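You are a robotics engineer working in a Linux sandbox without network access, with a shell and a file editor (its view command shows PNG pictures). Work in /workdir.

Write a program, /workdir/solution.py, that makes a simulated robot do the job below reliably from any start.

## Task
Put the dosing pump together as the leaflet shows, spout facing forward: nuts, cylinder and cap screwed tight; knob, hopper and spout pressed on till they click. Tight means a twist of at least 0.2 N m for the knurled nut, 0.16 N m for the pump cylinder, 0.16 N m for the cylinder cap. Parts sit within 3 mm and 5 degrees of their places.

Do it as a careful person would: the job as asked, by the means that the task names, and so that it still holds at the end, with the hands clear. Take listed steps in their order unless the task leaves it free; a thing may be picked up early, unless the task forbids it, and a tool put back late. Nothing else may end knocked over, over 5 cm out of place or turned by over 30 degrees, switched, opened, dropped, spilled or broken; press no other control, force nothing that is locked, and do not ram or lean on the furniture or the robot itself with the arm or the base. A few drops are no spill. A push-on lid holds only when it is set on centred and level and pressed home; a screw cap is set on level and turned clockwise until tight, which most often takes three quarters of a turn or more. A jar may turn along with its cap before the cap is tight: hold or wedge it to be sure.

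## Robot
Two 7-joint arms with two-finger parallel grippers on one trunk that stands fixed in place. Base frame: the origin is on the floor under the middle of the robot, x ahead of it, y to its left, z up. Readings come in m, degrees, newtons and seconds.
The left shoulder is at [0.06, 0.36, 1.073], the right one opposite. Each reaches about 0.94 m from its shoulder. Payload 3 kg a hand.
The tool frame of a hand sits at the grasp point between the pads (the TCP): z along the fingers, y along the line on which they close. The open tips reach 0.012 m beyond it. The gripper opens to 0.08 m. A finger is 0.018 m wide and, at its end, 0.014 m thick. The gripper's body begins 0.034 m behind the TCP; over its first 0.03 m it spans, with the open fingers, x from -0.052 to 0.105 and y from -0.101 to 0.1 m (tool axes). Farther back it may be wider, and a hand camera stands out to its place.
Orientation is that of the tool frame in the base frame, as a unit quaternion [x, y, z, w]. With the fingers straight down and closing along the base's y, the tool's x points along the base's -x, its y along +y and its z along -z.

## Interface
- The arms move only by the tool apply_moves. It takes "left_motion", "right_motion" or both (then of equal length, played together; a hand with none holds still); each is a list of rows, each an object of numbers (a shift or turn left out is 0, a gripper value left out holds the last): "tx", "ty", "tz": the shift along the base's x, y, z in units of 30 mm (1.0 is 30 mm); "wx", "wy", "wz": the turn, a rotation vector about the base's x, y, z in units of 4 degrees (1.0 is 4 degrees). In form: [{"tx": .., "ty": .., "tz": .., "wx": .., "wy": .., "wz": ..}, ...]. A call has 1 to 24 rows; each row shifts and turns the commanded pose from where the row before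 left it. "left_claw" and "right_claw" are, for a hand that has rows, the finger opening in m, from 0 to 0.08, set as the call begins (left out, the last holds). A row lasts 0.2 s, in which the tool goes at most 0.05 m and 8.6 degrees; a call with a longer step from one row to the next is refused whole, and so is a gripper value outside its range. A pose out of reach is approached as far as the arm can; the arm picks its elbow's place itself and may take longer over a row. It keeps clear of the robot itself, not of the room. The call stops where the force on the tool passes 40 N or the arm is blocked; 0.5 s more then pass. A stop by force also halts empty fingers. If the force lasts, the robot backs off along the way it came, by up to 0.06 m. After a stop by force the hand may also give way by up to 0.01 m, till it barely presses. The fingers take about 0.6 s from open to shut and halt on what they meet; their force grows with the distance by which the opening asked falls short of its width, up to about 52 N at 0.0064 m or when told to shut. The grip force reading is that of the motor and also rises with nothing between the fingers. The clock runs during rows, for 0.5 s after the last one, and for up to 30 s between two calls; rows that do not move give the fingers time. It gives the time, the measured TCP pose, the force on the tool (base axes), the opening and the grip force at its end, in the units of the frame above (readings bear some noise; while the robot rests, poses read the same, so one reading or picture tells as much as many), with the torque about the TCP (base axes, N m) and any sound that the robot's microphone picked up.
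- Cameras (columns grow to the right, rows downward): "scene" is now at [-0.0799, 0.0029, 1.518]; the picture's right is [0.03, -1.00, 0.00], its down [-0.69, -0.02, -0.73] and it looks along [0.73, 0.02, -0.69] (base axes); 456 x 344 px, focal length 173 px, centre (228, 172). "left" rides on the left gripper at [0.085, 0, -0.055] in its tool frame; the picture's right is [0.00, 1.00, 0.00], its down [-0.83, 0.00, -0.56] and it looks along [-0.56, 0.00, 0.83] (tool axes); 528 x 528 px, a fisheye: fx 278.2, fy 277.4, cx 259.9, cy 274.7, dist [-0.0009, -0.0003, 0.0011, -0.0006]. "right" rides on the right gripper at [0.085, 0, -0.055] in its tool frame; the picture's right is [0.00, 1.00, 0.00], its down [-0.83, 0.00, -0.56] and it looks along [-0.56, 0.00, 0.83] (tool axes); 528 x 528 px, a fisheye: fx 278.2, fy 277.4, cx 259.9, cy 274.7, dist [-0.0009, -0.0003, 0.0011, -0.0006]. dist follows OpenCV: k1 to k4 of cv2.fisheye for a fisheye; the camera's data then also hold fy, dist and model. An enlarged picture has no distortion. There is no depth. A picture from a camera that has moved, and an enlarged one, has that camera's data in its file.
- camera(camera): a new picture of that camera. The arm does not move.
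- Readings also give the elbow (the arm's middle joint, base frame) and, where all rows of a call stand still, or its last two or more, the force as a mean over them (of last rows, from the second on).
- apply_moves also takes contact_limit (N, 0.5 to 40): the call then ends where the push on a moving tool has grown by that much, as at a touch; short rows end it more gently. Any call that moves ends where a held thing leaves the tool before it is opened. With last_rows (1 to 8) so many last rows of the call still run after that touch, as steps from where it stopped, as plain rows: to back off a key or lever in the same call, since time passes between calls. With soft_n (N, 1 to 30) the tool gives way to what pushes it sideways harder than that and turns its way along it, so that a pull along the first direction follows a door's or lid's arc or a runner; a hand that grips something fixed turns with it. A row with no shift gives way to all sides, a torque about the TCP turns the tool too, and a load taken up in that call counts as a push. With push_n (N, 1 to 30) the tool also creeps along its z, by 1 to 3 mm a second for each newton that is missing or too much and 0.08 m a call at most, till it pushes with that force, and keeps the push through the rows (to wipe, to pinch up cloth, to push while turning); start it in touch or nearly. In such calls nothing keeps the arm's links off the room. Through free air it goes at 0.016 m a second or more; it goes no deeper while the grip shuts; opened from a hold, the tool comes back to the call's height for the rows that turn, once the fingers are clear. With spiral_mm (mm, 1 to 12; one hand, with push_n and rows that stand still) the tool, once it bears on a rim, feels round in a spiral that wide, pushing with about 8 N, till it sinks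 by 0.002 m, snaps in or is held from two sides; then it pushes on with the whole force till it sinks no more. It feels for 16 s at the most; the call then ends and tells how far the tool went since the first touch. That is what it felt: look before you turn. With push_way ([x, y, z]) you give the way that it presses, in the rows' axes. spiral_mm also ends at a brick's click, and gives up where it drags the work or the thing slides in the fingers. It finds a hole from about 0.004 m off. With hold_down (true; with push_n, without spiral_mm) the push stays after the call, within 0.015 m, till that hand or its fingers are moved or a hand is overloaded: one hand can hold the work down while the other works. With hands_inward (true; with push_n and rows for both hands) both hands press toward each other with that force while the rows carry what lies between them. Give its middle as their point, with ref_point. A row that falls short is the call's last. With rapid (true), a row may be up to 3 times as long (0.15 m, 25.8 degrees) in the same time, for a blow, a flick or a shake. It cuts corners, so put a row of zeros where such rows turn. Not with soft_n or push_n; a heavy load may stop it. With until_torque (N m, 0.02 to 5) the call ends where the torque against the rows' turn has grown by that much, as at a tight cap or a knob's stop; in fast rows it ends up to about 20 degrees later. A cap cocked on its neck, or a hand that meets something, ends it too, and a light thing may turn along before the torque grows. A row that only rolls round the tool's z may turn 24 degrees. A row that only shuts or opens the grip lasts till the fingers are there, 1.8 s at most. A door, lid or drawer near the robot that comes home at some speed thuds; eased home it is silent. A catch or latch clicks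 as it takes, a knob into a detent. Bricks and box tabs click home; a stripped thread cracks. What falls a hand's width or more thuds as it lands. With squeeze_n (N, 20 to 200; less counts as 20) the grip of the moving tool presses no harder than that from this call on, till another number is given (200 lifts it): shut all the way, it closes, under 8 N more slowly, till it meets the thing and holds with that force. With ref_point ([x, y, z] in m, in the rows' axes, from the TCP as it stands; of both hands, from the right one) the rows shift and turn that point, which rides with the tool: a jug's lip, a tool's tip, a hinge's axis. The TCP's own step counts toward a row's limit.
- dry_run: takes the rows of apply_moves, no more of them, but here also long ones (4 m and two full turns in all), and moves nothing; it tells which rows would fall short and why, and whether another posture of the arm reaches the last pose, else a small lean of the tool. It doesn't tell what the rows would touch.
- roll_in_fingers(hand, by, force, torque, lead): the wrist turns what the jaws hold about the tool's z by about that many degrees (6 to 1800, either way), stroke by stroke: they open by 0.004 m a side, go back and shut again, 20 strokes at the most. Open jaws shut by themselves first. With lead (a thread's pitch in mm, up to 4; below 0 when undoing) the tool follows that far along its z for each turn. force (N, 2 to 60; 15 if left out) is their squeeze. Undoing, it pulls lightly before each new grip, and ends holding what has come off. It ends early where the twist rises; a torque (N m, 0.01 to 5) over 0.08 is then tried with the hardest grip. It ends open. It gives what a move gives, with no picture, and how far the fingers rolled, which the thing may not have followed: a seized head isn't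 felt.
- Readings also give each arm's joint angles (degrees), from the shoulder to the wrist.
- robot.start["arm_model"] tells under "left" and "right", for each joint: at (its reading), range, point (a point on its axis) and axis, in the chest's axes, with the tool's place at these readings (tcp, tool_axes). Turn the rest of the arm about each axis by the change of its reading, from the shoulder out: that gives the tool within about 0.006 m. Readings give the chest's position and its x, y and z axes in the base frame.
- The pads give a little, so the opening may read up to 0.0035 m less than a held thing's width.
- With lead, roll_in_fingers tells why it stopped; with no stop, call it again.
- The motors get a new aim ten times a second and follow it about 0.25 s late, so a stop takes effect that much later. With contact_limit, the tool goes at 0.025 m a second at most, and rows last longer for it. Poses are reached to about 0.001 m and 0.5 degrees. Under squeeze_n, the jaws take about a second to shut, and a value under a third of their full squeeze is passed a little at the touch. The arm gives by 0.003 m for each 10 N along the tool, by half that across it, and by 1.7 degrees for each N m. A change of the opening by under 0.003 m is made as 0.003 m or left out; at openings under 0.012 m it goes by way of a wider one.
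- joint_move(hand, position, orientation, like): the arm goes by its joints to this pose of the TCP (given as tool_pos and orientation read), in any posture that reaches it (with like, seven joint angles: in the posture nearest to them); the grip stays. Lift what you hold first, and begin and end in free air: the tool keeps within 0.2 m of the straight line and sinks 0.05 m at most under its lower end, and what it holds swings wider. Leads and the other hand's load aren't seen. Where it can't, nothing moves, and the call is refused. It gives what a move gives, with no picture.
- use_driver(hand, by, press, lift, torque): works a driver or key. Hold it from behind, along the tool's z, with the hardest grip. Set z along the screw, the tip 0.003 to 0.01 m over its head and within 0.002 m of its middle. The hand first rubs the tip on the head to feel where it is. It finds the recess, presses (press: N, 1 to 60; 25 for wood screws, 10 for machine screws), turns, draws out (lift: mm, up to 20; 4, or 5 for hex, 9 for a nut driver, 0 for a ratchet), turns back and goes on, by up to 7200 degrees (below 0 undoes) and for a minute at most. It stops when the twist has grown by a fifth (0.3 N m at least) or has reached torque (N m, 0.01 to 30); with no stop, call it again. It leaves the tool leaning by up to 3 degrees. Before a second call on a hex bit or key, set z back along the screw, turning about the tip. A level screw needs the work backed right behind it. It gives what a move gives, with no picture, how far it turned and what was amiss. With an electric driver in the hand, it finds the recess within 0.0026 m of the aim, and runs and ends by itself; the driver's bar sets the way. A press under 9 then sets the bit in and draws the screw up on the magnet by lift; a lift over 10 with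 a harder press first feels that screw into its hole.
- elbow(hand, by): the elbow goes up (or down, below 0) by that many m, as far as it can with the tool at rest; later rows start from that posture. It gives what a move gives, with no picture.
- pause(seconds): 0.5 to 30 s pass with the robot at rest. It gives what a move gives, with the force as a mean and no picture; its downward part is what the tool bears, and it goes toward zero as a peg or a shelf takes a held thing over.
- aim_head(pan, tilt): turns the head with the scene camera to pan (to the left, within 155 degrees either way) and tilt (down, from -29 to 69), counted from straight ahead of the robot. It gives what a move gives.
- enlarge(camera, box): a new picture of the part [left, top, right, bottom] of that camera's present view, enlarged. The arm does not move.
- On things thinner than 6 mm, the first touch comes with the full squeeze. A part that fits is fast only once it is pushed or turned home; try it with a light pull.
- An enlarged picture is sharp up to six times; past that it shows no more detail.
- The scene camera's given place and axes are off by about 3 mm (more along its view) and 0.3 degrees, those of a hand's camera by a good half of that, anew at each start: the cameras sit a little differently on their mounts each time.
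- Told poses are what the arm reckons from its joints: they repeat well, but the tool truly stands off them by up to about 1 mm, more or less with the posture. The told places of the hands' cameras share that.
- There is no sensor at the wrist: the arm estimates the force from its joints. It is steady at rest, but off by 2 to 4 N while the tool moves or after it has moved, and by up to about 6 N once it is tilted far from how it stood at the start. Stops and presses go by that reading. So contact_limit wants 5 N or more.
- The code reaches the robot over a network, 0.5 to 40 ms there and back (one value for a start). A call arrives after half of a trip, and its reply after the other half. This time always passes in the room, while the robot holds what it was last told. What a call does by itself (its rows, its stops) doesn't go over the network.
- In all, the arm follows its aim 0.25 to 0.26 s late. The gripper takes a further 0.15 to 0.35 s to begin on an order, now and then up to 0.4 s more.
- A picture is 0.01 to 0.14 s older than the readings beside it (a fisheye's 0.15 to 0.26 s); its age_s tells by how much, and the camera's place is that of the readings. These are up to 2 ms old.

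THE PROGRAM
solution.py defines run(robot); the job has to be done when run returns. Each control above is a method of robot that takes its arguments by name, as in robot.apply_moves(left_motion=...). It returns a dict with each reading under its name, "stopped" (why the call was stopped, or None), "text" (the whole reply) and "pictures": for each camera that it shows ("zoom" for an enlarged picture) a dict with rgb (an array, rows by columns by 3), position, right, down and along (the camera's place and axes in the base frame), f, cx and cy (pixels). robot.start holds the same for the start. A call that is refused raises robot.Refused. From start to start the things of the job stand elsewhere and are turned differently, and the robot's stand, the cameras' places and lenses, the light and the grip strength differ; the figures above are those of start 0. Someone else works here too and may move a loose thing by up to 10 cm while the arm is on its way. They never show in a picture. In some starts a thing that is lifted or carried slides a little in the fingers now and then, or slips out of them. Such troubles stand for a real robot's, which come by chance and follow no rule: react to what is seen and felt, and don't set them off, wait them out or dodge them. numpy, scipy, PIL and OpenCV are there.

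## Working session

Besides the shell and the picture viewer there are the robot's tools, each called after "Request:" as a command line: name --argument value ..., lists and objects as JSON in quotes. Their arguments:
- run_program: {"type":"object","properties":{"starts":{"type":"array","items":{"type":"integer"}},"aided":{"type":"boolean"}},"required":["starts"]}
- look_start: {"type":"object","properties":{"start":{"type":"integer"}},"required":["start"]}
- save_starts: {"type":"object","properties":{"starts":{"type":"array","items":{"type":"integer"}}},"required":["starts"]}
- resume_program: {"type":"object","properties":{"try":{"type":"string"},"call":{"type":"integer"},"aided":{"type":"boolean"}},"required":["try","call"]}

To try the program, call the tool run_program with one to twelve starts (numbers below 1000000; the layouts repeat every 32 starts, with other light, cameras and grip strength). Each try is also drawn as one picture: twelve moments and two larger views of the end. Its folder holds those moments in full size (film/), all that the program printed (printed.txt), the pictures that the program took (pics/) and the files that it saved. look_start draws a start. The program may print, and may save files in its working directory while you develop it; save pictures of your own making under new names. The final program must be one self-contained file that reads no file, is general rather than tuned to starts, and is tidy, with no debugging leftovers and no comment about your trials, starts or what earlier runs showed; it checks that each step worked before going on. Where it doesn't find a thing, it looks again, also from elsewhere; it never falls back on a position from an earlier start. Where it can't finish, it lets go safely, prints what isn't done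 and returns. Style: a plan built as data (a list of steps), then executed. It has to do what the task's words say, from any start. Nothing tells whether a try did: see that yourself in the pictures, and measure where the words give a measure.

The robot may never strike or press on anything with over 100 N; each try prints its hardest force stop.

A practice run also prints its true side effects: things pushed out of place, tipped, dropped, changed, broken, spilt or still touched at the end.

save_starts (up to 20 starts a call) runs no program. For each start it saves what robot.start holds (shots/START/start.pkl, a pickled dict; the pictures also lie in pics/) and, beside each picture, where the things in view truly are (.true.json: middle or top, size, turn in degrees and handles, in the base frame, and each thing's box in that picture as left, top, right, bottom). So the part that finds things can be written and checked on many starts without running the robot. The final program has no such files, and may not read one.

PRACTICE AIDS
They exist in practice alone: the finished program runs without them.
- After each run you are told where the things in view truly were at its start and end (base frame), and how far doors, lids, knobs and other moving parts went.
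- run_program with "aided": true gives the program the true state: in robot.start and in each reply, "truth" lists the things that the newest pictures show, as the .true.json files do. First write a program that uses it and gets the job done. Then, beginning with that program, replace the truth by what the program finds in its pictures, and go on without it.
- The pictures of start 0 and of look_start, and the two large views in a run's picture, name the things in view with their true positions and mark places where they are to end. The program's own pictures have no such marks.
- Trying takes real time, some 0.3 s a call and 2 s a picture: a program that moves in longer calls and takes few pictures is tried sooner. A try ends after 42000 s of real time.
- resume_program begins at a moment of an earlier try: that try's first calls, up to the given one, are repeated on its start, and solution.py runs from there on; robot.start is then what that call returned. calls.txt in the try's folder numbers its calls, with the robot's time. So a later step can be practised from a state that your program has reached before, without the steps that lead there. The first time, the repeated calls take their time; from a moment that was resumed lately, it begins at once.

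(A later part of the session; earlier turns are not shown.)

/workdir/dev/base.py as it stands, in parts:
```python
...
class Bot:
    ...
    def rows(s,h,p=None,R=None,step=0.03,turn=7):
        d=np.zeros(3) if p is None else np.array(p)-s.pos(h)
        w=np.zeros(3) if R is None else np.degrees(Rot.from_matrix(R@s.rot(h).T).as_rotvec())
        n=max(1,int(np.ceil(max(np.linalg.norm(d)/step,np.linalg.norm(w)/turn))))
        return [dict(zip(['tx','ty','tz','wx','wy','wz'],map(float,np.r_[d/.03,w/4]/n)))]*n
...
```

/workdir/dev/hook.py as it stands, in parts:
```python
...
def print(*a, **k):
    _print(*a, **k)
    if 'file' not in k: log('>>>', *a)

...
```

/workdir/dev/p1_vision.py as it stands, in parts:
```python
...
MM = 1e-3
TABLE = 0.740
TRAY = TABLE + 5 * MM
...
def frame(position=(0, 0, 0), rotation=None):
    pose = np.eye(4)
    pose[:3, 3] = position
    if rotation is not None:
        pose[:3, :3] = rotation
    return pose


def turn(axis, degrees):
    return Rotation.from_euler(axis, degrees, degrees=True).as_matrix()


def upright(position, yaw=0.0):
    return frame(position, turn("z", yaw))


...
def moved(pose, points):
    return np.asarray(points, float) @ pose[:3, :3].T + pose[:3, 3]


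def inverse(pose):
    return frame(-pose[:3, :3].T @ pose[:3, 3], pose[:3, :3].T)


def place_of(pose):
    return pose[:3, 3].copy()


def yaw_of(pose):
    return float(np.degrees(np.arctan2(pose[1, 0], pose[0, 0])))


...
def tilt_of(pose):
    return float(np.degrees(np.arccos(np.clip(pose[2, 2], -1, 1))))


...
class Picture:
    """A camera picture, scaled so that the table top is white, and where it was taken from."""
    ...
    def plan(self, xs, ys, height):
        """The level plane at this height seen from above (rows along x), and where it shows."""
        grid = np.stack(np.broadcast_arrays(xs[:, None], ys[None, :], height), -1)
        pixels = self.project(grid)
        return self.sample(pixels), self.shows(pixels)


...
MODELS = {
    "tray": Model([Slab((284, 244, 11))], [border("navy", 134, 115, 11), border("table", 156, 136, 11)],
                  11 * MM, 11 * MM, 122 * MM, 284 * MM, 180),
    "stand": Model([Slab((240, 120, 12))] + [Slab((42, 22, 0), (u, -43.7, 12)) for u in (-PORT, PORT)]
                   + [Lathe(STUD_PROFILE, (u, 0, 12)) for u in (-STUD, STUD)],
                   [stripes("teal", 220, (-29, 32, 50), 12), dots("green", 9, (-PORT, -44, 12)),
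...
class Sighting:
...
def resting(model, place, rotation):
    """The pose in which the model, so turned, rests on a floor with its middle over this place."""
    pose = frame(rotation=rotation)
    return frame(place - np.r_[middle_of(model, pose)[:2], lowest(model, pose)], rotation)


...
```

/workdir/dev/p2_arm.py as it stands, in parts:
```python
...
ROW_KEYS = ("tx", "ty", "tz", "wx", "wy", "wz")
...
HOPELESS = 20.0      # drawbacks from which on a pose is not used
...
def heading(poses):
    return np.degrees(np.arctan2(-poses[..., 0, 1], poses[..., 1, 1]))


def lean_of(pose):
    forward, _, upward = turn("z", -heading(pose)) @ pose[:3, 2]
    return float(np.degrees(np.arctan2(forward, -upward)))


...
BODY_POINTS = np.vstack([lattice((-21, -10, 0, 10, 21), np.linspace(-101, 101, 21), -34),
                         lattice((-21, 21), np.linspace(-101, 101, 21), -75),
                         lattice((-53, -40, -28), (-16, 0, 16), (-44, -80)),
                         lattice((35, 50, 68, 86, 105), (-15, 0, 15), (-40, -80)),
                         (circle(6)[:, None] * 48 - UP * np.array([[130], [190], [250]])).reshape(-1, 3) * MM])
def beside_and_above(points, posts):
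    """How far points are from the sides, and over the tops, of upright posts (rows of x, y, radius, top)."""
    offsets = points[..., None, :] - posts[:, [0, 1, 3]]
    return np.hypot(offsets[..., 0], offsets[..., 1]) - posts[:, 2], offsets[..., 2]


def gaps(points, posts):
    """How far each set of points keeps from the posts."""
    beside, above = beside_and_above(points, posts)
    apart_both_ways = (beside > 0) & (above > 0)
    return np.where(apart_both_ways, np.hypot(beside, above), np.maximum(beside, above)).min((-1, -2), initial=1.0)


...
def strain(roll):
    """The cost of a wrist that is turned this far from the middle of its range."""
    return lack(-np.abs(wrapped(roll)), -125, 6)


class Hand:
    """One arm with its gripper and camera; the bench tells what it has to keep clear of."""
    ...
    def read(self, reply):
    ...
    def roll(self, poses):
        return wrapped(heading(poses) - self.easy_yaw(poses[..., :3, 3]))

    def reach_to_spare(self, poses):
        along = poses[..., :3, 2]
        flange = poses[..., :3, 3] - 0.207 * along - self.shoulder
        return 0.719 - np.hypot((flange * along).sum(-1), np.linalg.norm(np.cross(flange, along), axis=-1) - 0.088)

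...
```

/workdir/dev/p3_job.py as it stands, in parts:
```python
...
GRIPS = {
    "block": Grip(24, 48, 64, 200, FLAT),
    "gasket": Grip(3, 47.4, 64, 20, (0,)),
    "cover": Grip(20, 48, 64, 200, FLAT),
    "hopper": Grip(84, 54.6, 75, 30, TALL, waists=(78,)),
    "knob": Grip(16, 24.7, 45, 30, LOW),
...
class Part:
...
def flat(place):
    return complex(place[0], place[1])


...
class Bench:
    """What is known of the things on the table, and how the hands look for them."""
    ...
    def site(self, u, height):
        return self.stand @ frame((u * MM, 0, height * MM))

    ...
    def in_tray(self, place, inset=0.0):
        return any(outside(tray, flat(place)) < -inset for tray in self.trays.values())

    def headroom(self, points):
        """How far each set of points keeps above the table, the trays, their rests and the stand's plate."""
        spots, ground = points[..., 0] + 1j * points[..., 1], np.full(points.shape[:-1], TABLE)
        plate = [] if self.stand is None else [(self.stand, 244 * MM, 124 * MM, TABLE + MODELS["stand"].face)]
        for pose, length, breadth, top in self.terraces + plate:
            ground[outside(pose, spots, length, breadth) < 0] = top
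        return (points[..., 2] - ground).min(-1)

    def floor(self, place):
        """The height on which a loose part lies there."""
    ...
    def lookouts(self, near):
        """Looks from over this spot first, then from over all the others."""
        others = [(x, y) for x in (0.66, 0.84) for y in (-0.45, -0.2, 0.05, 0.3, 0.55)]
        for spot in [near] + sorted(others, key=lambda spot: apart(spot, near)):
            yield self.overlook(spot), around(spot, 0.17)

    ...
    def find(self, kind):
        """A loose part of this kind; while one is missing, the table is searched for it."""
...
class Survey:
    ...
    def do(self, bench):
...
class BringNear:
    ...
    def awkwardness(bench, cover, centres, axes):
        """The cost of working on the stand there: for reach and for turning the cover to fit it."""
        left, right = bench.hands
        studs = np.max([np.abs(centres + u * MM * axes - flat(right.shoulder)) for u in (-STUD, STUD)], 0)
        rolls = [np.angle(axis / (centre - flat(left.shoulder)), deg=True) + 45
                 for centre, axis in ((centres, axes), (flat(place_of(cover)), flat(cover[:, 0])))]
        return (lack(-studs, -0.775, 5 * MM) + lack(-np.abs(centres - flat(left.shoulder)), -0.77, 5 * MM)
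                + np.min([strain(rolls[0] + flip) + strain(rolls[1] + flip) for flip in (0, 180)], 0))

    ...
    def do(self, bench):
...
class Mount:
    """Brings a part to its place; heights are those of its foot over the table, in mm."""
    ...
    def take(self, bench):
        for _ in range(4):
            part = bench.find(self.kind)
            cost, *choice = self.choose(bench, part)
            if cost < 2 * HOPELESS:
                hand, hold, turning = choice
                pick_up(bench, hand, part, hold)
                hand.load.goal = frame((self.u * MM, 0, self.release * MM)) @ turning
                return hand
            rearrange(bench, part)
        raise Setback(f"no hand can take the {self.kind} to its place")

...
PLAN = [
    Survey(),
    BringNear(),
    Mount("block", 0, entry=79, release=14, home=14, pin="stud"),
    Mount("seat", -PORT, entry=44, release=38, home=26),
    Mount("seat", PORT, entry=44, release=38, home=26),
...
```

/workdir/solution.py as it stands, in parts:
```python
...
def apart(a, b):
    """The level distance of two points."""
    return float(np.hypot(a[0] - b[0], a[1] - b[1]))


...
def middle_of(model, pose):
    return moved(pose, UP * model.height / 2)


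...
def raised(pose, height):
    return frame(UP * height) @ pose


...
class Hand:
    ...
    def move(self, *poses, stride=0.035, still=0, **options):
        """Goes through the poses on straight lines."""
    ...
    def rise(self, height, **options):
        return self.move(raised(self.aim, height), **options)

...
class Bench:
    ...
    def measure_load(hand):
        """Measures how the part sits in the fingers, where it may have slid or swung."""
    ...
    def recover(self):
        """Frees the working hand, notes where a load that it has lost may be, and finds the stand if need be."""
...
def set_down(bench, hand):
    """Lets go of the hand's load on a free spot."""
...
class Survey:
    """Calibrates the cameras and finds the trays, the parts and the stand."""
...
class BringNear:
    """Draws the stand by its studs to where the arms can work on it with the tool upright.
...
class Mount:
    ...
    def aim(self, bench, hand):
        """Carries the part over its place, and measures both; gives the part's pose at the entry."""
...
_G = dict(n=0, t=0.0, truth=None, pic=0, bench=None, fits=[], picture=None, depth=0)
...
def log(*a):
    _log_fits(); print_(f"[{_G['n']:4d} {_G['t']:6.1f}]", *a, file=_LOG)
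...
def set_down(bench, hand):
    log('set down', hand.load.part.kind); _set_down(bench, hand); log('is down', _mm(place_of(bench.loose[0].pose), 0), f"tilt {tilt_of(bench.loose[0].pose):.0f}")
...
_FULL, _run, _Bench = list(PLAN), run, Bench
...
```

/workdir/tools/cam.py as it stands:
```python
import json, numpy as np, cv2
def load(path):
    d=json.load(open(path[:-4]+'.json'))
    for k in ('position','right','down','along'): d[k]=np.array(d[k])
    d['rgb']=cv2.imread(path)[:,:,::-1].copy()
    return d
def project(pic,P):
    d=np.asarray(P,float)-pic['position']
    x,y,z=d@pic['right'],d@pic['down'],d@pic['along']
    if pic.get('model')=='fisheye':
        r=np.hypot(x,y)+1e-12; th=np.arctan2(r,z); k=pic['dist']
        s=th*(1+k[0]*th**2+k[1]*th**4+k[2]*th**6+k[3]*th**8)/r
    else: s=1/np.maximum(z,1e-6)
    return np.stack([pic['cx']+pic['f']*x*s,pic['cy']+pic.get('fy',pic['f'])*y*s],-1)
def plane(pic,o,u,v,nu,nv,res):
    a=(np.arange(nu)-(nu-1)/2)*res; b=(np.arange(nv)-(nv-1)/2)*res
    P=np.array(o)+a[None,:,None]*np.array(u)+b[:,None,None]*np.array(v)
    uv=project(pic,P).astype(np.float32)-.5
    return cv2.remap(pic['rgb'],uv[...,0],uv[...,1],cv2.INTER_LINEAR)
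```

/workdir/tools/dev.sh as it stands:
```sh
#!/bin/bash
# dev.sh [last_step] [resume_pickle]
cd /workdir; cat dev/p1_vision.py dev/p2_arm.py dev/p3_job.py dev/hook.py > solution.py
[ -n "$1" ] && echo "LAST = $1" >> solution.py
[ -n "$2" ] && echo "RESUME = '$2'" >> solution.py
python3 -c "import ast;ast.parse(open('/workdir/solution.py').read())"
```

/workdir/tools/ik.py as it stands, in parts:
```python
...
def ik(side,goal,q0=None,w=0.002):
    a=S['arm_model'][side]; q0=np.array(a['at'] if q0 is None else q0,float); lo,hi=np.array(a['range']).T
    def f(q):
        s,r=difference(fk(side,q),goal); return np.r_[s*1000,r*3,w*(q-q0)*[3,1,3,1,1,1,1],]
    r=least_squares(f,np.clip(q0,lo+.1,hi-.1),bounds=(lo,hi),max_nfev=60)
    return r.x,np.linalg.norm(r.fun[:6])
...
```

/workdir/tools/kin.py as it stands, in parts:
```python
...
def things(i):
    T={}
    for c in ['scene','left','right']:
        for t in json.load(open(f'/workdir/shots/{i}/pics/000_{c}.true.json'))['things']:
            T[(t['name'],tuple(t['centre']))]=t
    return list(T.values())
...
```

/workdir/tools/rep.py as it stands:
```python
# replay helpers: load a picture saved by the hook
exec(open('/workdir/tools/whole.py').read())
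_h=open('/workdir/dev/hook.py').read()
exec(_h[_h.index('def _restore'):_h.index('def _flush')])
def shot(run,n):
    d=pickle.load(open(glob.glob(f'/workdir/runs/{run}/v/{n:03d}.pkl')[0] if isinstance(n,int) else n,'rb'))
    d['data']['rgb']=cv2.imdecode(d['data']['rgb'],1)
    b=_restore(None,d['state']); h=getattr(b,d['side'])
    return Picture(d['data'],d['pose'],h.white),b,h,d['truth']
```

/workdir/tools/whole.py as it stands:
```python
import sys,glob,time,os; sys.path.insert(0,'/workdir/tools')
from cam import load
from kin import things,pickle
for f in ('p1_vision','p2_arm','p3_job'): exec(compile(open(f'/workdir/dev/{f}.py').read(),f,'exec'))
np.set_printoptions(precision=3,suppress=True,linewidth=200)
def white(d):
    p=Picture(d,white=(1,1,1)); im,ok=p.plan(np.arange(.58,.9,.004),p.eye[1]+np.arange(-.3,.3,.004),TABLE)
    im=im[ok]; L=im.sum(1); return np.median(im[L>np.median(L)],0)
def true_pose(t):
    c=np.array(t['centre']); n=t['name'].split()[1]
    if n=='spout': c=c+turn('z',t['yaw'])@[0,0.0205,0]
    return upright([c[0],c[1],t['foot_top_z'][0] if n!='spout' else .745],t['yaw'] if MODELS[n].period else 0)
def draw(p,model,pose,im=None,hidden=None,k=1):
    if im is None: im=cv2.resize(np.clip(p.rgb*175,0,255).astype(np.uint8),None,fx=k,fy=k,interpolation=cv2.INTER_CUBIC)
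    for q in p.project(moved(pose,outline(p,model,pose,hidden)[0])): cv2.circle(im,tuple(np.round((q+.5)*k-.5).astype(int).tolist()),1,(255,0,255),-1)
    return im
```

```bash
cd /workdir && cat > tools/t_plan2.py <<'EOF'
# mock robot: checks the planning (no physics, no vision). usage: t_plan2.py [starts]; env DROP=n random fallen poses per start
exec(open('/workdir/tools/whole.py').read())
exec(open('/workdir/tools/ik.py').read().split("if __name__")[0]) if os.environ.get('IK') else None
class Mock:
    class Refused(Exception): pass
    def __init__(s,i):
        s.start=pickle.load(open(f'/workdir/shots/{i}/start.pkl','rb')); s.r={k:v for k,v in s.start.items() if k!='pictures'}; s.t=0; s.T=things(i); s.calls=0
        s.P={h:frame(s.r[h+'_tool_pos'],Rotation.from_quat(s.r[h+'_orientation']).as_matrix()) for h in ('left','right')}
        s.stand=true_pose([t for t in s.T if 'stand' in t['name']][0]); s.stud=None; s.worst={}; s.drags=[]; s.step=''; s.next_width=None
    def w(s,k,v):
        if v<s.worst.get(k,(9e9,))[0]: s.worst[k]=(v,s.step)
    def apply_moves(s,**k):
        side='left' if 'left_motion' in k else 'right'; h=getattr(s.b,side); rows=k[side+'_motion']; assert 1<=len(rows)<=24; s.calls+=1
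        if side+'_claw' in k:
            c=k[side+'_claw']
            if c==0 and s.next_width is not None: c,s.next_width=s.next_width,None
            s.stud=abs(c-7.5*MM)<1e-9
            s.r[side+'_width']=c; s.t+=.6
        for r in rows:
            v=np.array([r.get(x,0) for x in ROW_KEYS],float); sh=v[:3]*.03; ro=v[3:]*4
            assert np.linalg.norm(sh)<=.05 and (np.linalg.norm(ro)<=8.6 or (abs(ro[2])<=24.001 and not sh.any()))
            s.t+=max(.2,np.linalg.norm(sh)/.025 if 'contact_limit' in k else 0)
            P=s.P[side]
            if s.stud and np.hypot(*sh[:2])>1e-4:
                c=flat(s.stand[:2,3]); a=flat(s.stand[:2,0]); g=flat(P[:2,3]); sd=np.sign(((g-c)/a).real); w=flat(sh)/abs(flat(sh))
                e=w*np.exp(2j*np.arctan(np.tan(np.angle(a*sd/w)/2)*np.exp(-abs(flat(sh))/.2))); c=c+.093*a*sd+flat(sh)-.093*e
                s.stand=upright((c.real,c.imag,TABLE),np.degrees(np.angle(e*sd)))
            s.P[side]=P=frame(P[:3,3]+sh,Rotation.from_rotvec(np.radians(ro)).as_matrix()@P[:3,:3])
            s.w('reach',h.reach_to_spare(P)*1e3); s.w('roll',164-abs(h.roll(P)))
            posts=s.b.posts(); posts=posts[np.hypot(*(posts[:,:2]-P[:2,3]).T)>.012]
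            if len(posts) and not s.stud: s.w('gap',gaps(moved(P,BODY_POINTS),posts)*1e3)
            s.w('ground',s.b.headroom(moved(P,BODY_POINTS))*1e3)
            s.w('leaf',(.92-moved(P,BODY_POINTS)[:,0].max())*1e3)
        s.t+=.5
        s.r[side+'_tool_pos']=P[:3,3]; s.r[side+'_orientation']=Rotation.from_matrix(P[:3,:3]).as_quat(); s.r[side+'_joint angles']=[0]*6+[h.roll(P)*h.sign-45]
        r=dict(s.r,stopped=None)
        if 'contact_limit' not in k and len(rows)==1 and -.2<rows[0].get('tz',0)<-.1 and not h.load: r['heard']='snap'
        return r
    def roll_in_fingers(s,**k): s.t+=13; return dict(s.r,stopped='torque asked for')
_close=Hand.close_on
def close_on(self,width,squeeze): self.robot.next_width=width; _close(self,width,squeeze)
Hand.close_on=close_on; Hand.calibrate=lambda s:None; Hand.view=lambda s:None
class Eye: eye=np.zeros(3)
def setup(i):
    m=Mock(i); b=m.b=Bench(m)
    b.note_front=lambda p:setattr(b,'front',FRONT[i])
    def note_tray(hand,p):
        if hand.side=='left': q=true_pose([t for t in m.T if 'gasket' in t['name']][0])
        else: q=upright(true_pose([t for t in m.T if 'knob' in t['name']][0])[:3,3],[t for t in m.T if 'spout' in t['name']][0]['yaw'])@frame((-.033,0,0))
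        q[2,3]=TABLE; b.trays[hand.side]=q
        b.terraces += [(q, 286 * MM, 246 * MM, TABLE + 11 * MM), (q, 264 * MM, 224 * MM, TRAY)]
        return q
    b.note_tray=note_tray
    b.scan=lambda h,kinds,a,stray=False:b.loose.extend(Part(t['name'].split()[1],true_pose(t)) for t in m.T if t['name'].split()[1] in kinds)
    def find_stand():
        next(b.lookouts((.75,.06) if b.stand is None else place_of(b.stand))); b.stand=m.stand.copy(); m.drags.append((*m.stand[:2,3].round(3).tolist(),round(yaw_of(m.stand))))
    b.find_stand=find_stand; b.measure_loose=b.measure_load=lambda *a,**k:None; b.measure_stand=lambda *a,**k:Eye
    b.inspect=lambda h,p:b.stand@p.pose
    return m,b
fit=lambda *a,**k:Sighting(a[2],0,0)
LOG=[]
_choose,_best_move,_pick=Mount.choose,best_move,pick_up
def choose(self,bench,part):
    c=_choose(self,bench,part)
    if c[0]>LIMIT and not part.fallen: LOG.append(f'{part.kind[:4]}:{c[1].side[0]}{lean_of(c[2]):.0f}={c[0]:.0f}' if len(c)>1 else f'{part.kind[:4]}:none')
    return c
def best_move(bench,part,posts):
    c=_best_move(bench,part,posts); LOG.append(f'[mv {part.kind[:4]} t{tilt_of(part.pose):.0f} '+(f'{c[1].side[0]} l{lean_of(part.pose@c[2]):.0f} w{c[2][2,3]/MM:.0f} ={c[0]:.0f}]' if c[1] else 'none]')); return c
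Mount.choose=choose; LIMIT=9
def go(i):
    m,b=setup(i); LOG.clear(); t0=time.process_time()
    for st in PLAN:
        m.step=getattr(st,'kind',type(st).__name__)[:4]
        try: st.do(b)
        except Setback as e: LOG.append(f'FAIL {m.step} {e}'); break
    print(i,f't{m.t:.0f} cpu{time.process_time()-t0:.0f} n{len(m.drags)-1}',m.drags[-1],' '.join(f'{k}{v[0]:.0f}({v[1]})' for k,v in m.worst.items()),*LOG,flush=True)
FRONT={}
for i in range(32):
    d=pickle.load(open(f'/workdir/shots/{i}/start.pkl','rb'))['pictures']['scene']; p=Picture(d,white=(1,1,1))
    im,_=p.plan(np.array([.49,.50,.535,.55,.59,.6]),np.arange(-.1,.1,.005),TABLE); v=np.median(im.sum(-1),1)
    FRONT[i]=.52 if abs(v[2:4].mean()-v[4:].mean())<abs(v[2:4].mean()-v[:2].mean()) else .57
if __name__=='__main__':
    for i in (map(int,sys.argv[1:]) if sys.argv[1:] else range(32)): go(i)
EOF
(python3 tools/t_plan2.py $(seq 0 15) > /tmp/a.txt 2>&1 &  python3 tools/t_plan2.py $(seq 16 31) > /tmp/b.txt 2>&1; wait); cat /tmp/a.txt /tmp/b.txt | cut -c1-330
```

```text
0 t634 cpu5 n1 (0.644, -0.018, 60) reach22(cyli) roll32(cyli) ground37(gask) leaf-3(cyli) gap1(spou) spou:r-10=11
1 t649 cpu7 n1 (0.699, 0.035, 110) reach2(bloc) roll24(cove) ground37(gask) leaf-16(pist) gap1(spou) spou:r0=13
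2 t636 cpu7 n1 (0.657, -0.027, -144) reach24(hopp) roll32(nut) ground37(gask) leaf-14(hopp) gap0(spou)
3 t676 cpu7 n2 (0.661, 0.074, -36) reach21(spou) roll32(nut) ground37(gask) leaf5(pist) gap0(spou)
4 t663 cpu6 n2 (0.644, 0.019, -177) reach16(pist) roll32(nut) ground37(gask) leaf-17(cyli) gap0(spou)
5 t647 cpu6 n1 (0.687, 0.011, 148) reach10(Brin) roll32(nut) ground37(gask) leaf-9(cyli) gap0(spou)
6 t671 cpu6 n2 (0.66, 0.024, 166) reach15(Brin) roll32(nut) ground37(gask) leaf6(hopp) gap0(spou)
7 t651 cpu7 n2 (0.652, 0.09, -36) reach8(hopp) roll32(nut) ground37(gask) leaf-8(hopp) gap0(spou)
8 t732 cpu7 n5 (0.624, 0.095, 91) reach-4(bloc) roll0(cove) ground37(gask) leaf-6(pist) gap1(spou) bloc:l-10=10 cove:l0=37 spou:r0=13
9 t630 cpu6 n1 (0.665, -0.035, 18) reach14(pist) roll32(nut) ground37(gask) leaf-5(cyli) gap2(spou) spou:r-20=10
10 t658 cpu7 n2 (0.654, -0.02, 35) reach13(pist) roll32(nut) ground37(gask) leaf-14(cyli) gap1(spou) spou:r10=11
11 t656 cpu7 n1 (0.663, 0.085, -46) reach16(pist) roll32(nut) ground37(gask) leaf1(pist) gap0(spou)
12 t678 cpu7 n2 (0.649, 0.131, 131) reach21(cyli) roll32(nut) ground37(gask) leaf0(hopp) gap1(spou) spou:r0=13
13 t660 cpu5 n2 (0.694, 0.041, -52) reach-3(Brin) roll32(nut) ground37(gask) leaf-40(cyli) gap0(spou)
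14 t660 cpu5 n2 (0.66, 0.041, 158) reach14(spou) roll30(cove) ground37(gask) leaf0(pist) gap2(spou)
15 t643 cpu6 n1 (0.65, -0.002, -165) reach18(pist) roll32(nut) ground37(gask) leaf-13(hopp) gap1(spou)
16 t710 cpu7 n4 (0.642, 0.061, 91) reach10(Brin) roll32(nut) ground37(gask) leaf-20(hopp) gap1(spou) spou:r0=13
17 t614 cpu6 n0 (0.681, 0.011, -27) reach27(spou) roll32(cyli) ground37(gask) leaf8(hopp) gap0(spou)
18 t677 cpu7 n2 (0.664, 0.057, -34) reach17(spou) roll32(cyli) ground37(gask) leaf0(pist) gap0(spou)
19 t636 cpu6 n1 (0.641, 0.034, -180) reach14(cyli) roll32(nut) ground37(gask) leaf-10(hopp) gap1(spou)
20 t663 cpu7 n2 (0.663, 0.026, -24) reach10(Brin) roll32(nut) ground37(gask) leaf-4(cyli) gap1(spou)
21 t698 cpu7 n2 (0.648, 0.137, 131) reach15(cap) roll32(nut) ground37(gask) leaf-2(pist) gap2(spou) spou:r0=13
22 t641 cpu6 n1 (0.672, -0.015, 167) reach20(cyli) roll32(nut) ground37(gask) leaf-16(hopp) gap0(spou)
23 t701 cpu6 n3 (0.639, 0.083, -85) reach11(bloc) roll32(cyli) ground37(gask) leaf6(hopp) gap1(spou) bloc:l0=12 spou:r10=13
24 t685 cpu5 n2 (0.655, 0.112, -47) reach18(pist) roll32(nut) ground37(gask) leaf2(pist) gap0(spou)
25 t705 cpu7 n3 (0.687, 0.097, 125) reach-6(bloc) roll30(cove) ground31(cyli) leaf-2(hopp) gap1(spou) bloc:l-10=11 spou:r0=13
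26 t673 cpu7 n2 (0.696, 0.06, 118) reach10(Brin) roll32(nut) ground31(cyli) leaf-37(cyli) gap0(spou) spou:r0=13
27 t635 cpu7 n1 (0.645, -0.026, -133) reach15(hopp) roll32(nut) ground37(gask) leaf-10(hopp) gap0(spou)
28 t728 cpu8 n3 (0.688, 0.098, -55) reach2(bloc) roll32(nut) ground37(gask) leaf-15(cyli) gap1(spou) bloc:l0=15
29 t616 cpu5 n0 (0.71, -0.008, -43) reach9(seat) roll32(nut) ground37(gask) leaf-5(hopp) gap0(spou)
30 t730 cpu8 n3 (0.687, 0.1, -58) reach7(spou) roll24(bloc) ground31(cyli) leaf-4(hopp) gap0(spou) bloc:l-10=10 spou:r10=12
31 t687 cpu6 n3 (0.63, 0.078, -89) reach0(Brin) roll32(nut) ground31(cyli) leaf-2(knob) gap1(spou) bloc:l0=12
```

```bash
cd /workdir && cat > /tmp/t1.py <<'EOF'
import sys; sys.argv=['x']; __name__='m'
exec(open('/workdir/tools/t_plan2.py').read())
import traceback
old=Mock.w
def w(s,k,v):
    if k=='gap' and s.step=='spou' and v<8:
        h=s.b.busy; P=s.P[h.side]; loc=inverse(s.b.stand)@P
        pts=moved(P,BODY_POINTS); posts=s.b.posts(); be,ab=beside_and_above(pts,posts); d=np.where((be>0)&(ab>0),np.hypot(be,ab),np.maximum(be,ab)); i,j=np.unravel_index(d.argmin(),d.shape)
        print(f'{v:.1f}',[f.name for f in traceback.extract_stack()[-7:-3]],(place_of(loc)*1e3).round(),f'{heading(loc):.0f} {lean_of(P):.0f}',(BODY_POINTS[i]*1e3).round(),(moved(inverse(s.b.stand),posts[j,[0,1,3]])*1e3).round(),posts[j,2])
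    old(s,k,v)
Mock.w=w
for i in (2,25): go(i)
EOF
python3 /tmp/t1.py | cut -c1-200
```

```text
6.3 ['do', 'set_in', 'lower', 'move'] [ 51.   4. 105.] 135 20 [-21.  40. -34.] [  0.   0. 140.] 0.020800000000000003
6.3 ['do', 'set_in', 'lower', 'move'] [ 51.   4. 105.] 135 20 [-21.  40. -34.] [  0.   0. 140.] 0.020800000000000003
6.3 ['go', 'do', 'set_in', 'move'] [ 51.   4. 105.] 135 20 [-21.  40. -34.] [  0.   0. 140.] 0.020800000000000003
6.9 ['do', 'push_down', 'settle', 'move'] [ 55.   0. 138.] 139 0 [-40.  16. -44.] [  0.   0. 186.] 0.013000000000000001
6.9 ['do', 'push_down', 'settle', 'move'] [ 55.   0. 126.] 139 0 [-40.  16. -44.] [  0.   0. 186.] 0.013000000000000001
6.9 ['do', 'push_down', 'settle', 'move'] [ 55.   0. 126.] 139 0 [-40.  16. -44.] [  0.   0. 186.] 0.013000000000000001
4.0 ['do', 'push_down', 'rise', 'move'] [ 55.   0. 110.] 139 0 [-21.  40. -34.] [  0.   0. 140.] 0.020800000000000003
0.4 ['do', 'do', 'push_down', 'move'] [ 55.   0. 106.] 139 0 [-21.  40. -34.] [  0.   0. 140.] 0.020800000000000003
6.9 ['do', 'do', 'push_down', 'move'] [ 55.   0. 128.] 139 0 [-40.  16. -44.] [  0.   0. 186.] 0.013000000000000001
2 t636 cpu6 n1 (0.657, -0.027, -144) reach24(hopp) roll32(nut) ground37(gask) leaf-14(hopp) gap0(spou)
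2.7 ['do', 'set_in', 'lower', 'move'] [ 59.   4. 105.] 45 0 [ 21.  40. -34.] [  0.   0. 140.] 0.020800000000000003
2.7 ['do', 'set_in', 'lower', 'move'] [ 59.   4. 105.] 45 0 [ 21.  40. -34.] [  0.   0. 140.] 0.020800000000000003
2.7 ['go', 'do', 'set_in', 'move'] [ 59.   4. 105.] 45 0 [ 21.  40. -34.] [  0.   0. 140.] 0.020800000000000003
4.1 ['do', 'push_down', 'rise', 'move'] [ 55.   0. 110.] 40 0 [ 21.  40. -34.] [  0.   0. 140.] 0.020800000000000003
0.9 ['do', 'do', 'push_down', 'move'] [ 55.   0. 106.] 40 0 [ 21.  40. -34.] [  0.   0. 140.] 0.020800000000000003
25 t705 cpu8 n3 (0.687, 0.097, 125) reach-6(bloc) roll30(cove) ground31(cyli) leaf-2(hopp) gap1(spou) bloc:l-10=11 spou:r0=13
```

```bash
cd /workdir && cat tools/t_fallen.py; grep -h DROP runs/034_start*/printed.txt | cut -c1-120
```

```text
exec(open('/workdir/tools/rep.py').read())
import re
ims=[]
kinds=sys.argv[1].split(',') if len(sys.argv)>1 else None
for s in (2,3,5,7):
    run=f'034_start{s}'; L=open(f'/workdir/runs/{run}/log.txt').read()
    for n,kind in re.findall(r'picture (\d+) .*\n.*CLOSE (\w+)',L):
        if kind=='ball' or (kinds and kind not in kinds): continue
        p,b,h,tr=shot(run,int(n)); m=MODELS[kind]
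        ts=[t for t in tr if kind in t['name'].split()[-1]]
        if not ts: continue
        t=min(ts,key=lambda t:apart(t['centre'],h.pose[:,3]))
        area=around(np.array(t['centre'])+[.006,-.005,0],.02); t0=time.time()
        if t['tilt']==0 and t['foot_top_z'][0]<.746: continue
        fs=sorted(detect_stray(p,m,area,b.floor,h.hides),key=lambda s:-s.score)[:6]
        w=best(fs)
        c=moved(w.pose,(0,-.0205 if kind=='spout' else 0,m.height/2))
        print(run[4:],n,kind,'true tilt',t['tilt'],f"|",' '.join(f"{x.score:.2f}({x.colour:.1f})@{tilt_of(x.pose):.0f}" for x in fs),'err',np.round((c-t['centre'])*1000,1),f'{time.time()-t0:.1f}s')
        ims.append(cv2.resize(draw(p,m,w.pose,hidden=h.hides),(300,300),interpolation=cv2.INTER_AREA)[:,:,::-1])
while len(ims)%6: ims.append(ims[0]*0)
cv2.imwrite('/tmp/m.png',np.vstack([np.hstack(ims[i:i+6]) for i in range(0,len(ims),6)]))
DROP block lift 80 side 74 ([-3.0, -115.0], 10, [0.752, 0.796])
DROP seat lift 80 side 17 ([-12.0, 55.0], 0, [0.745, 0.769])
DROP ball lift 67 side 50 ([3.0, 89.0], 8, [0.739, 0.757])
DROP ball lift 80 side 12 ([-2.0, 58.0], 175, [0.744, 0.762])
DROP nut lift 76 side 0 ([-0.0, 34.0], 0, [0.745, 0.763])
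DROP nut lift 80 side 17 ([-8.0, 57.0], 0, [0.745, 0.763])
DROP cylinder lift 61 side 0 ([105.0, 33.0], 90, [0.736, 0.778])
DROP piston lift 81 side 0 ([0.0, -0.0], 0, [0.745, 0.845])
DROP cap lift 43 side 0 ([-1.0, -0.0], 0, [0.745, 0.761])
DROP knob lift 80 side 55 ([-62.0, 83.0], 180, [0.745, 0.767])
DROP hopper lift 22 side 0 ([0.0, 0.0], 0, [0.745, 0.837])
DROP spout lift 73 side 0 ([-24.0, -3.0], 90, [0.738, 0.766])
DROP block lift 81 side 0 ([-3.0, -17.0], 0, [0.745, 0.775])
DROP cover lift 21 side 0 ([1.0, 1.0], 0, [0.745, 0.765])
DROP seat lift 37 side 0 ([1.0, 2.0], 0, [0.745, 0.769])
DROP seat lift 52 side 0 ([3.0, 6.0], 0, [0.745, 0.769])
DROP ball lift 50 side 0 ([-1.0, 0.0], 53, [0.741, 0.765])
DROP ball lift 38 side 0 ([-32.0, 31.0], 42, [0.741, 0.765])
DROP nut lift 80 side 56 ([11.0, 132.0], 170, [0.745, 0.768])
DROP nut lift 99 side 21 ([-44.0, -7.0], 90, [0.741, 0.775])
DROP cylinder lift 80 side 5 ([-13.0, 6.0], 0, [0.753, 0.829])
DROP piston lift 153 side 10 ([-33.0, 43.0], 0, [0.745, 0.845])
DROP hopper lift 50 side 0 ([26.0, -50.0], 85, [0.724, 0.809])
DROP spout lift 80 side 74 ([-24.0, 72.0], 52, [0.729, 0.786])
DROP block lift 99 side 75 ([-21.0, -115.0], 25, [0.745, 0.793])
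DROP seat lift 59 side 0 ([-8.0, 30.0], 0, [0.745, 0.769])
DROP seat lift 28 side 0 ([1.0, 0.0], 0, [0.745, 0.769])
DROP ball lift 49 side 0 ([-0.0, 1.0], 110, [0.743, 0.763])
DROP ball lift 80 side 84 ([11.0, 76.0], 110, [0.743, 0.763])
DROP nut lift 45 side 0 ([1.0, -1.0], 0, [0.745, 0.763])
DROP cylinder lift 46 side 0 ([0.0, 1.0], 0, [0.745, 0.821])
DROP piston lift 82 side 0 ([-42.0, 11.0], 76, [0.742, 0.795])
DROP hopper lift 24 side 0 ([-0.0, -0.0], 0, [0.745, 0.837])
DROP spout lift 36 side 0 ([0.0, -27.0], 12, [0.737, 0.793])
DROP block lift 80 side 69 ([-4.0, -90.0], 0, [0.76, 0.79])
DROP cover lift 54 side 0 ([-2.0, -3.0], 0, [0.745, 0.765])
DROP seat lift 53 side 0 ([-3.0, 23.0], 0, [0.745, 0.769])
DROP seat lift 80 side 7 ([-6.0, 41.0], 0, [0.745, 0.769])
DROP ball lift 80 side 89 ([38.0, 141.0], 108, [0.737, 0.759])
DROP ball lift 24 side 0 ([0.0, -1.0], 1, [0.745, 0.761])
DROP nut lift 45 side 0 ([-1.0, -1.0], 0, [0.745, 0.763])
DROP nut lift 99 side 46 ([-12.0, 86.0], 0, [0.745, 0.763])
DROP cylinder lift 65 side 0 ([-6.0, 7.0], 0, [0.753, 0.829])
DROP piston lift 80 side 36 ([10.0, 26.0], 90, [0.739, 0.775])
DROP cap lift 42 side 0 ([1.0, -1.0], 0, [0.745, 0.761])
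DROP hopper lift 28 side 0 ([1.0, -0.0], 0, [0.745, 0.837])
DROP spout lift 58 side 0 ([9.0, -24.0], 1, [0.744, 0.789])
```

```bash
cd /workdir && python3 - <<'EOF'
import re
p='dev/p3_job.py'; s=open(p).read()
s=s.replace("""        for _ in range(4):
            part = bench.find(self.kind)
            cost, *choice = self.choose(bench, part)
            if cost < 2 * HOPELESS:""","""        for bearable in HOPELESS * np.array([1, 2, 2, 2]):
            part = bench.find(self.kind)
            cost, *choice = self.choose(bench, part)
            if cost < bearable:""")
s=s.replace("""                + np.min([strain(rolls[0] + flip) + strain(rolls[1] + flip) for flip in (0, 180)], 0))""",
"""                + np.min([strain(rolls[0] + flip) + strain(rolls[1] + flip) for flip in (0, 180)], 0).clip(0, 14))""")
open(p,'w').write(s)
EOF
cat > tools/t_drop.py <<'EOF'
# planning test: parts in random fallen poses. usage: t_drop.py seed count [kinds]
import sys; args=sys.argv[1:]; sys.argv=['x']; __name__='m'
exec(open('/workdir/tools/t_plan2.py').read())
import copy
rng=np.random.default_rng(int(args[0])); LIMIT=12
kinds=args[2].split(',') if len(args)>2 else [k for k in GRIPS if not MODELS[k].length]
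def prepared(i,kind):
    m,b=setup(i)
    for st in PLAN[:2]: st.do(b)
    for st in PLAN[2:]:
        if st.kind==kind: return m,b,st
        p=b.find(st.kind); b.loose.remove(p); b.fitted.append(Part(st.kind,frame((st.u*MM,0,st.home*MM))))
def scatter(b,st,part):
    model=part.model; src=place_of(part.pose); dst=place_of(b.site(st.u,0)); posts=b.posts(part)
    while True:
        share=0 if rng.random()<.5 else rng.random()
        place=src+(dst-src)*share+np.r_[rng.normal(0,.04,2),0]; place[2]=b.floor(place)
        tilt=0 if model.length or not model.coat else rng.choice([0,90,180] if model.squat else [0,90,90])
        tilt={'piston':{90:85},'hopper':{90:100 if rng.random()<.5 else 72}}.get(part.kind,{}).get(tilt,tilt)
        yaw=yaw_of(part.pose)+rng.normal(0,15) if model.length else rng.uniform(0,360)
        q=Part(part.kind,resting(model,place,turn('ZYZ',(yaw,tilt,rng.choice([9,171]) if tilt else 0))),stray=True)
        hull=moved(q.pose,q.hull()); low=hull[hull[:,2]<hull[:,2].min()+.004]
        be,ab=beside_and_above(hull,posts)
        if place[0]>b.front+.03 and place[0]<.9 and not ((be<0)&(ab<0)).any() and (model.length or b.headroom(low)>-.003-.002*(tilt>0)):
            if model.length: q.pose[2,3]-=min(0,b.headroom(hull))
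            return q
for n in range(int(args[1])):
    i=int(rng.integers(32)); kind=kinds[n%len(kinds)]
    m,b,st=prepared(i,kind); part=b.find(kind); q=scatter(b,st,part); b.loose[b.loose.index(part)]=q
    where='tray' if b.in_tray(place_of(q.pose)) else 'stand' if b.floor(place_of(q.pose))>TABLE else 'table'
    head=f'{n} s{i} {kind} t{tilt_of(q.pose):.0f} {where} ({q.pose[0,3]:.2f},{q.pose[1,3]:.2f})'
    LOG.clear(); m.worst={}; m.step=''; t0=time.process_time(); m.t=0
    try: hand=st.take(b); res='ok'
    except Setback as e: res=f'FAIL {e}'
    print(head,res,f't{m.t:.0f} cpu{time.process_time()-t0:.1f}',' '.join(f'{k}{v[0]:.0f}' for k,v in m.worst.items() if v[0]<{'leaf':-30,'roll':15}.get(k,5)),*LOG,flush=True)
EOF
(python3 tools/t_drop.py 1 36 > /tmp/a.txt 2>&1 &  python3 tools/t_drop.py 2 36 > /tmp/b.txt 2>&1; wait); cat /tmp/a.txt /tmp/b.txt | sort -k3,3 -k4,4 | cut -c1-220
```

```text
17 s14 ball t0 tray (0.66,-0.17) ok t14 cpu0.2 
17 s20 ball t0 tray (0.72,-0.15) ok t14 cpu0.2 
26 s14 ball t0 tray (0.66,-0.12) ok t14 cpu0.2 
26 s29 ball t0 table (0.69,-0.14) ok t14 cpu0.2 
35 s24 ball t0 table (0.65,-0.06) ok t14 cpu0.2 
35 s30 ball t0 tray (0.73,-0.15) ok t14 cpu0.1 
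8 s17 ball t0 tray (0.67,-0.20) ok t13 cpu0.2 
8 s22 ball t0 tray (0.71,-0.21) ok t14 cpu0.1 
15 s23 cap t0 stand (0.70,0.03) ok t18 cpu0.6 
15 s31 cap t0 tray (0.81,-0.15) ok t14 cpu0.2 
24 s1 cap t90 tray (0.83,-0.26) ok t35 cpu8.0 reach3 [mv cap t90 r l-41 w17 =5]
24 s17 cap t90 tray (0.71,-0.22) ok t38 cpu14.5  [mv cap t90 r l21 w17 =4]
33 s16 cap t90 tray (0.80,-0.16) ok t61 cpu15.1  [mv cap t90 r l0 w17 =18] [mv cap t90 r l31 w17 =4]
33 s29 cap t90 tray (0.78,-0.20) ok t38 cpu11.6  [mv cap t90 r l10 w17 =9]
6 s18 cap t90 table (0.62,-0.08) ok t38 cpu19.9  [mv cap t90 r l26 w17 =4]
6 s9 cap t90 stand (0.65,-0.08) FAIL no hand gets at the cap t0 cpu0.4  [mv cap t90 none]
23 s26 cylinder t0 table (0.83,-0.05) ok t14 cpu0.5 
32 s10 cylinder t0 stand (0.67,-0.08) ok t15 cpu0.8 
5 s30 cylinder t0 tray (0.84,-0.14) ok t14 cpu0.3 
5 s4 cylinder t0 stand (0.71,-0.02) ok t15 cpu0.7 
14 s13 cylinder t90 table (0.77,-0.09) ok t39 cpu4.5 reach-8 gap-0 [mv cyli t90 r l10 w62 =3]
14 s18 cylinder t90 tray (0.82,-0.10) ok t55 cpu5.6  [mv cyli t90 none] [mv cyli t90 r l26 w45 =11] [mv pist t0 r l10 w85 =-1] [mv cyli t90 r l16 w45 =14] [mv cap t0 r l0 w17 =-1] [mv cyli t90 none] [mv cyli t90 r l26 w4
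23 s19 cylinder t90 table (0.85,-0.06) FAIL no hand gets at the cylinder t0 cpu0.3  [mv cyli t90 none] [mv cyli t90 none]
32 s12 cylinder t90 stand (0.70,0.02) ok t37 cpu4.7  [mv cyli t90 l l10 w62 =3]
0 s26 hopper t0 table (0.86,-0.44) ok t13 cpu0.3 
0 s15 hopper t100 tray (0.74,-0.24) ok t40 cpu1.9 gap-0 [mv hopp t100 r l20 w78 =1]
18 s1 hopper t100 tray (0.85,-0.38) ok t65 cpu3.4 gap-15 leaf-84 [mv hopp t100 r l-21 w78 =32] [mv hopp t90 r l30 w78 =1]
18 s15 hopper t100 table (0.77,-0.13) ok t37 cpu1.9 gap-6 [mv hopp t100 r l30 w78 =1]
27 s28 hopper t100 stand (0.62,0.11) FAIL no hand gets at the hopper t0 cpu0.3  [mv hopp t100 none]
27 s6 hopper t100 tray (0.79,-0.30) ok t39 cpu3.3 reach-22 gap-4 [mv hopp t100 r l26 w78 =1]
9 s15 hopper t100 tray (0.83,-0.24) ok t39 cpu1.7 gap-4 [mv hopp t100 r l26 w78 =1]
9 s2 hopper t100 tray (0.84,-0.22) ok t38 cpu3.0 gap-4 [mv hopp t100 r l26 w78 =1]
1 s31 knob t0 tray (0.83,-0.22) ok t14 cpu0.2 
1 s13 knob t180 tray (0.81,-0.28) ok t78 cpu14.0  [mv knob t180 r l-45 w6 =24] [mv knob t114 r l-24 w16 =18] [mv knob t90 r l25 w16 =4]
10 s31 knob t180 tray (0.77,-0.17) ok t77 cpu17.7  [mv knob t180 r l-45 w6 =24] [mv knob t114 r l-24 w16 =18] [mv knob t90 r l25 w16 =4]
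19 s25 knob t180 tray (0.82,-0.18) ok t64 cpu13.1  [mv knob t180 r l-45 w6 =24] [mv knob t114 r l24 w16 =16]
10 s27 knob t90 tray (0.80,-0.33) ok t74 cpu22.3 gap3 [mv knob t90 none] [mv knob t90 r l10 w16 =12] [mv hopp t0 r l0 w84 =-1] [mv knob t90 r l-40 w16 =27] [mv spou t0 r l20 w48 =6] [mv knob t90 r l-15 w16 =29] [mv knob 
19 s25 knob t90 tray (0.78,-0.20) ok t60 cpu9.6  [mv knob t90 r l-5 w16 =22] [mv knob t90 r l25 w16 =4]
28 s18 knob t90 tray (0.78,-0.22) ok t36 cpu6.2  [mv knob t90 r l20 w16 =5]
28 s25 knob t90 stand (0.63,0.15) ok t56 cpu19.5  [mv knob t90 l l26 w16 =19] [mv knob t98 l l23 w16 =6]
25 s25 nut t0 tray (0.69,-0.26) ok t13 cpu0.2 
34 s22 nut t0 tray (0.69,-0.29) ok t14 cpu0.2 
7 s19 nut t0 tray (0.64,-0.23) ok t14 cpu0.3 
16 s10 nut t180 table (0.64,-0.42) ok t50 cpu14.8  [mv nut t180 r l25 w2 =24] [mv nut t106 r l21 w16 =11]
16 s15 nut t180 stand (0.72,-0.04) ok t57 cpu14.6  [mv nut t180 r l30 w2 =22] [mv nut t106 r l26 w16 =9]
25 s9 nut t90 table (0.72,-0.46) ok t35 cpu9.7  [mv nut t90 r l20 w16 =5]
34 s23 nut t90 tray (0.67,-0.09) ok t39 cpu3.3  [mv nut t90 r l10 w16 =11]
7 s3 nut t90 table (0.60,0.01) ok t31 cpu7.5  [mv nut t90 l l10 w16 =8]
13 s2 piston t85 table (0.75,-0.11) ok t37 cpu4.4  [mv pist t85 r l5 w70 =2]
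13 s7 piston t85 tray (0.72,-0.12) ok t71 cpu12.8  [mv pist t85 r l-10 w50 =20] [mv pist t90 l l25 w70 =1]
22 s11 piston t85 tray (0.78,-0.26) ok t59 cpu10.3  [mv pist t85 none] [mv pist t85 none] [mv pist t85 none] [mv pist t85 r l5 w70 =3] [mv hopp t0 r l0 w84 =-1] [mv pist t85 none] [mv pist t85 r l5 w70 =3]
22 s14 piston t85 tray (0.78,-0.11) ok t37 cpu3.1  [mv pist t85 r l26 w70 =7]
31 s0 piston t85 tray (0.79,-0.24) ok t63 cpu7.3  [mv pist t85 r l5 w70 =18] [mv pist t90 r l25 w50 =2]
31 s6 piston t85 tray (0.78,-0.24) ok t69 cpu8.7 reach3 [mv pist t85 r l0 w70 =19] [mv pist t90 l l25 w70 =2]
4 s11 piston t85 tray (0.75,-0.11) ok t37 cpu2.5 reach4 gap-4 [mv pist t85 r l5 w70 =7]
4 s19 piston t85 stand (0.70,-0.01) FAIL no hand gets at the piston t0 cpu0.6  [mv pist t85 none]
12 s13 seat t0 table (0.75,-0.15) ok t14 cpu0.2 
3 s29 seat t0 table (0.73,-0.14) ok t14 cpu0.3 
12 s9 seat t180 stand (0.60,-0.05) ok t55 cpu26.3  [mv seat t180 l l40 w2 =20] [mv seat t98 l l23 w22 =5]
30 s19 seat t180 table (0.78,0.09) ok t52 cpu19.1  [mv seat t180 l l30 w2 =22] [mv seat t106 l l21 w22 =8]
21 s1 seat t90 stand (0.76,-0.03) FAIL no hand gets at the seat t0 cpu0.3  [mv seat t90 none]
21 s11 seat t90 tray (0.70,-0.14) ok t34 cpu5.6 reach2 gap2 [mv seat t90 r l5 w22 =18]
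3 s26 seat t90 tray (0.79,-0.14) ok t37 cpu6.0  [mv seat t90 r l20 w22 =8]
30 s31 seat t90 tray (0.73,-0.09) ok t37 cpu9.4  [mv seat t90 r l10 w22 =10]
11 s21 spout t0 tray (0.77,-0.22) ok t16 cpu0.2  spou:r0=14
11 s25 spout t0 tray (0.80,-0.19) ok t14 cpu0.2  spou:r0=14
2 s23 spout t0 tray (0.81,-0.17) ok t14 cpu0.2 
2 s3 spout t0 table (0.83,-0.38) ok t14 cpu0.2 
20 s1 spout t0 tray (0.79,-0.31) ok t13 cpu0.2  spou:r0=13
20 s13 spout t0 table (0.79,-0.45) ok t14 cpu0.2 
29 s30 spout t0 tray (0.79,-0.16) ok t14 cpu0.2  spou:r0=14
29 s12 spout t90 stand (0.64,0.11) FAIL no hand gets at the spout t0 cpu0.4  [mv spou t90 none]
```

```bash
cd /workdir && cat > dev/x17.py <<'EOF'
# practice experiment: tip every part out of the hand, then let the program's recovery take it again
def _truth_of(kind, near):
    ts = [t for t in _G['truth'] or [] if kind in t['name'].split()[-1]]
    return min(ts, key=lambda t: apart(t['centre'], near)) if ts else None
def _run(robot):
    bench = Bench(robot); _G['bench'] = bench
    Survey().do(bench); 
    rng = np.random.default_rng(int(abs(bench.stand[0, 3]) * 1e6))
    BringNear().do(bench)
    kinds = list(rng.permutation(KINDS))
    for kind in kinds[:COUNT]:
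        step = next(s for s in _FULL[2:] if s.kind == kind)
        log(f'=== step {_FULL.index(step)}: test {kind}')
        try:
            hand = step.take(bench)
            start = hand.aim.copy(); plate = MODELS[kind].length > 0
            way = place_of(bench.stand)[:2] - start[:2, 3]; way /= np.linalg.norm(way)
            top = frame((*(way * rng.uniform(0.0, 0.07 if plate else 0.12)), 0.07)) @ start
            hand.move(raised(start, 0.07), top)
            if not plate:
                out = start[:2, 3] - hand.shoulder[:2]; bearing = np.degrees(np.arctan2(out[1], out[0])) + rng.uniform(-60, 60)
                hand.move(frame(place_of(top), turn('z', bearing) @ turn('y', -rng.uniform(25, 40)) @ turn('z', -bearing) @ top[:3, :3]))
            hand.move(claw=hand.width + 14 * MM, still=2)
            hand.move(top)
        except (Setback, robot.Refused) as e:
            print('before', kind, str(e)[:60])
        t0, told = _G['t'], False
        for attempt in range(6):
            try:
                bench.recover()
                if bench.busy.load: set_down(bench, bench.busy)
                if not told:
                    part = bench.find(kind); t = _truth_of(kind, middle_of(part.model, part.pose)); told = True
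                    print('DROP', kind, f'seen tilt {tilt_of(part.pose):.0f}', t and (t['tilt'], t['centre']), f'{_G["t"] - t0:.0f}s')
                hand = step.take(bench)
                hand.rise(0.05, still=2); bench.measure_load(hand)
                t = _truth_of(kind, place_of(hand.pose))
                print('  HELD', kind, f'{_G["t"] - t0:.0f}s', t and t['tilt'])
                set_down(bench, hand)
                break
            except (Setback, robot.Refused) as e:
                print('  setback', str(e)[:70])
        else:
            print('  FAILED', kind)
KINDS = ['seat', 'nut', 'cylinder', 'piston', 'cap', 'knob', 'hopper', 'spout', 'gasket']; COUNT = 6
EOF
tools/dev.sh; cat dev/x17.py >> solution.py
```

```text
(no output)
```

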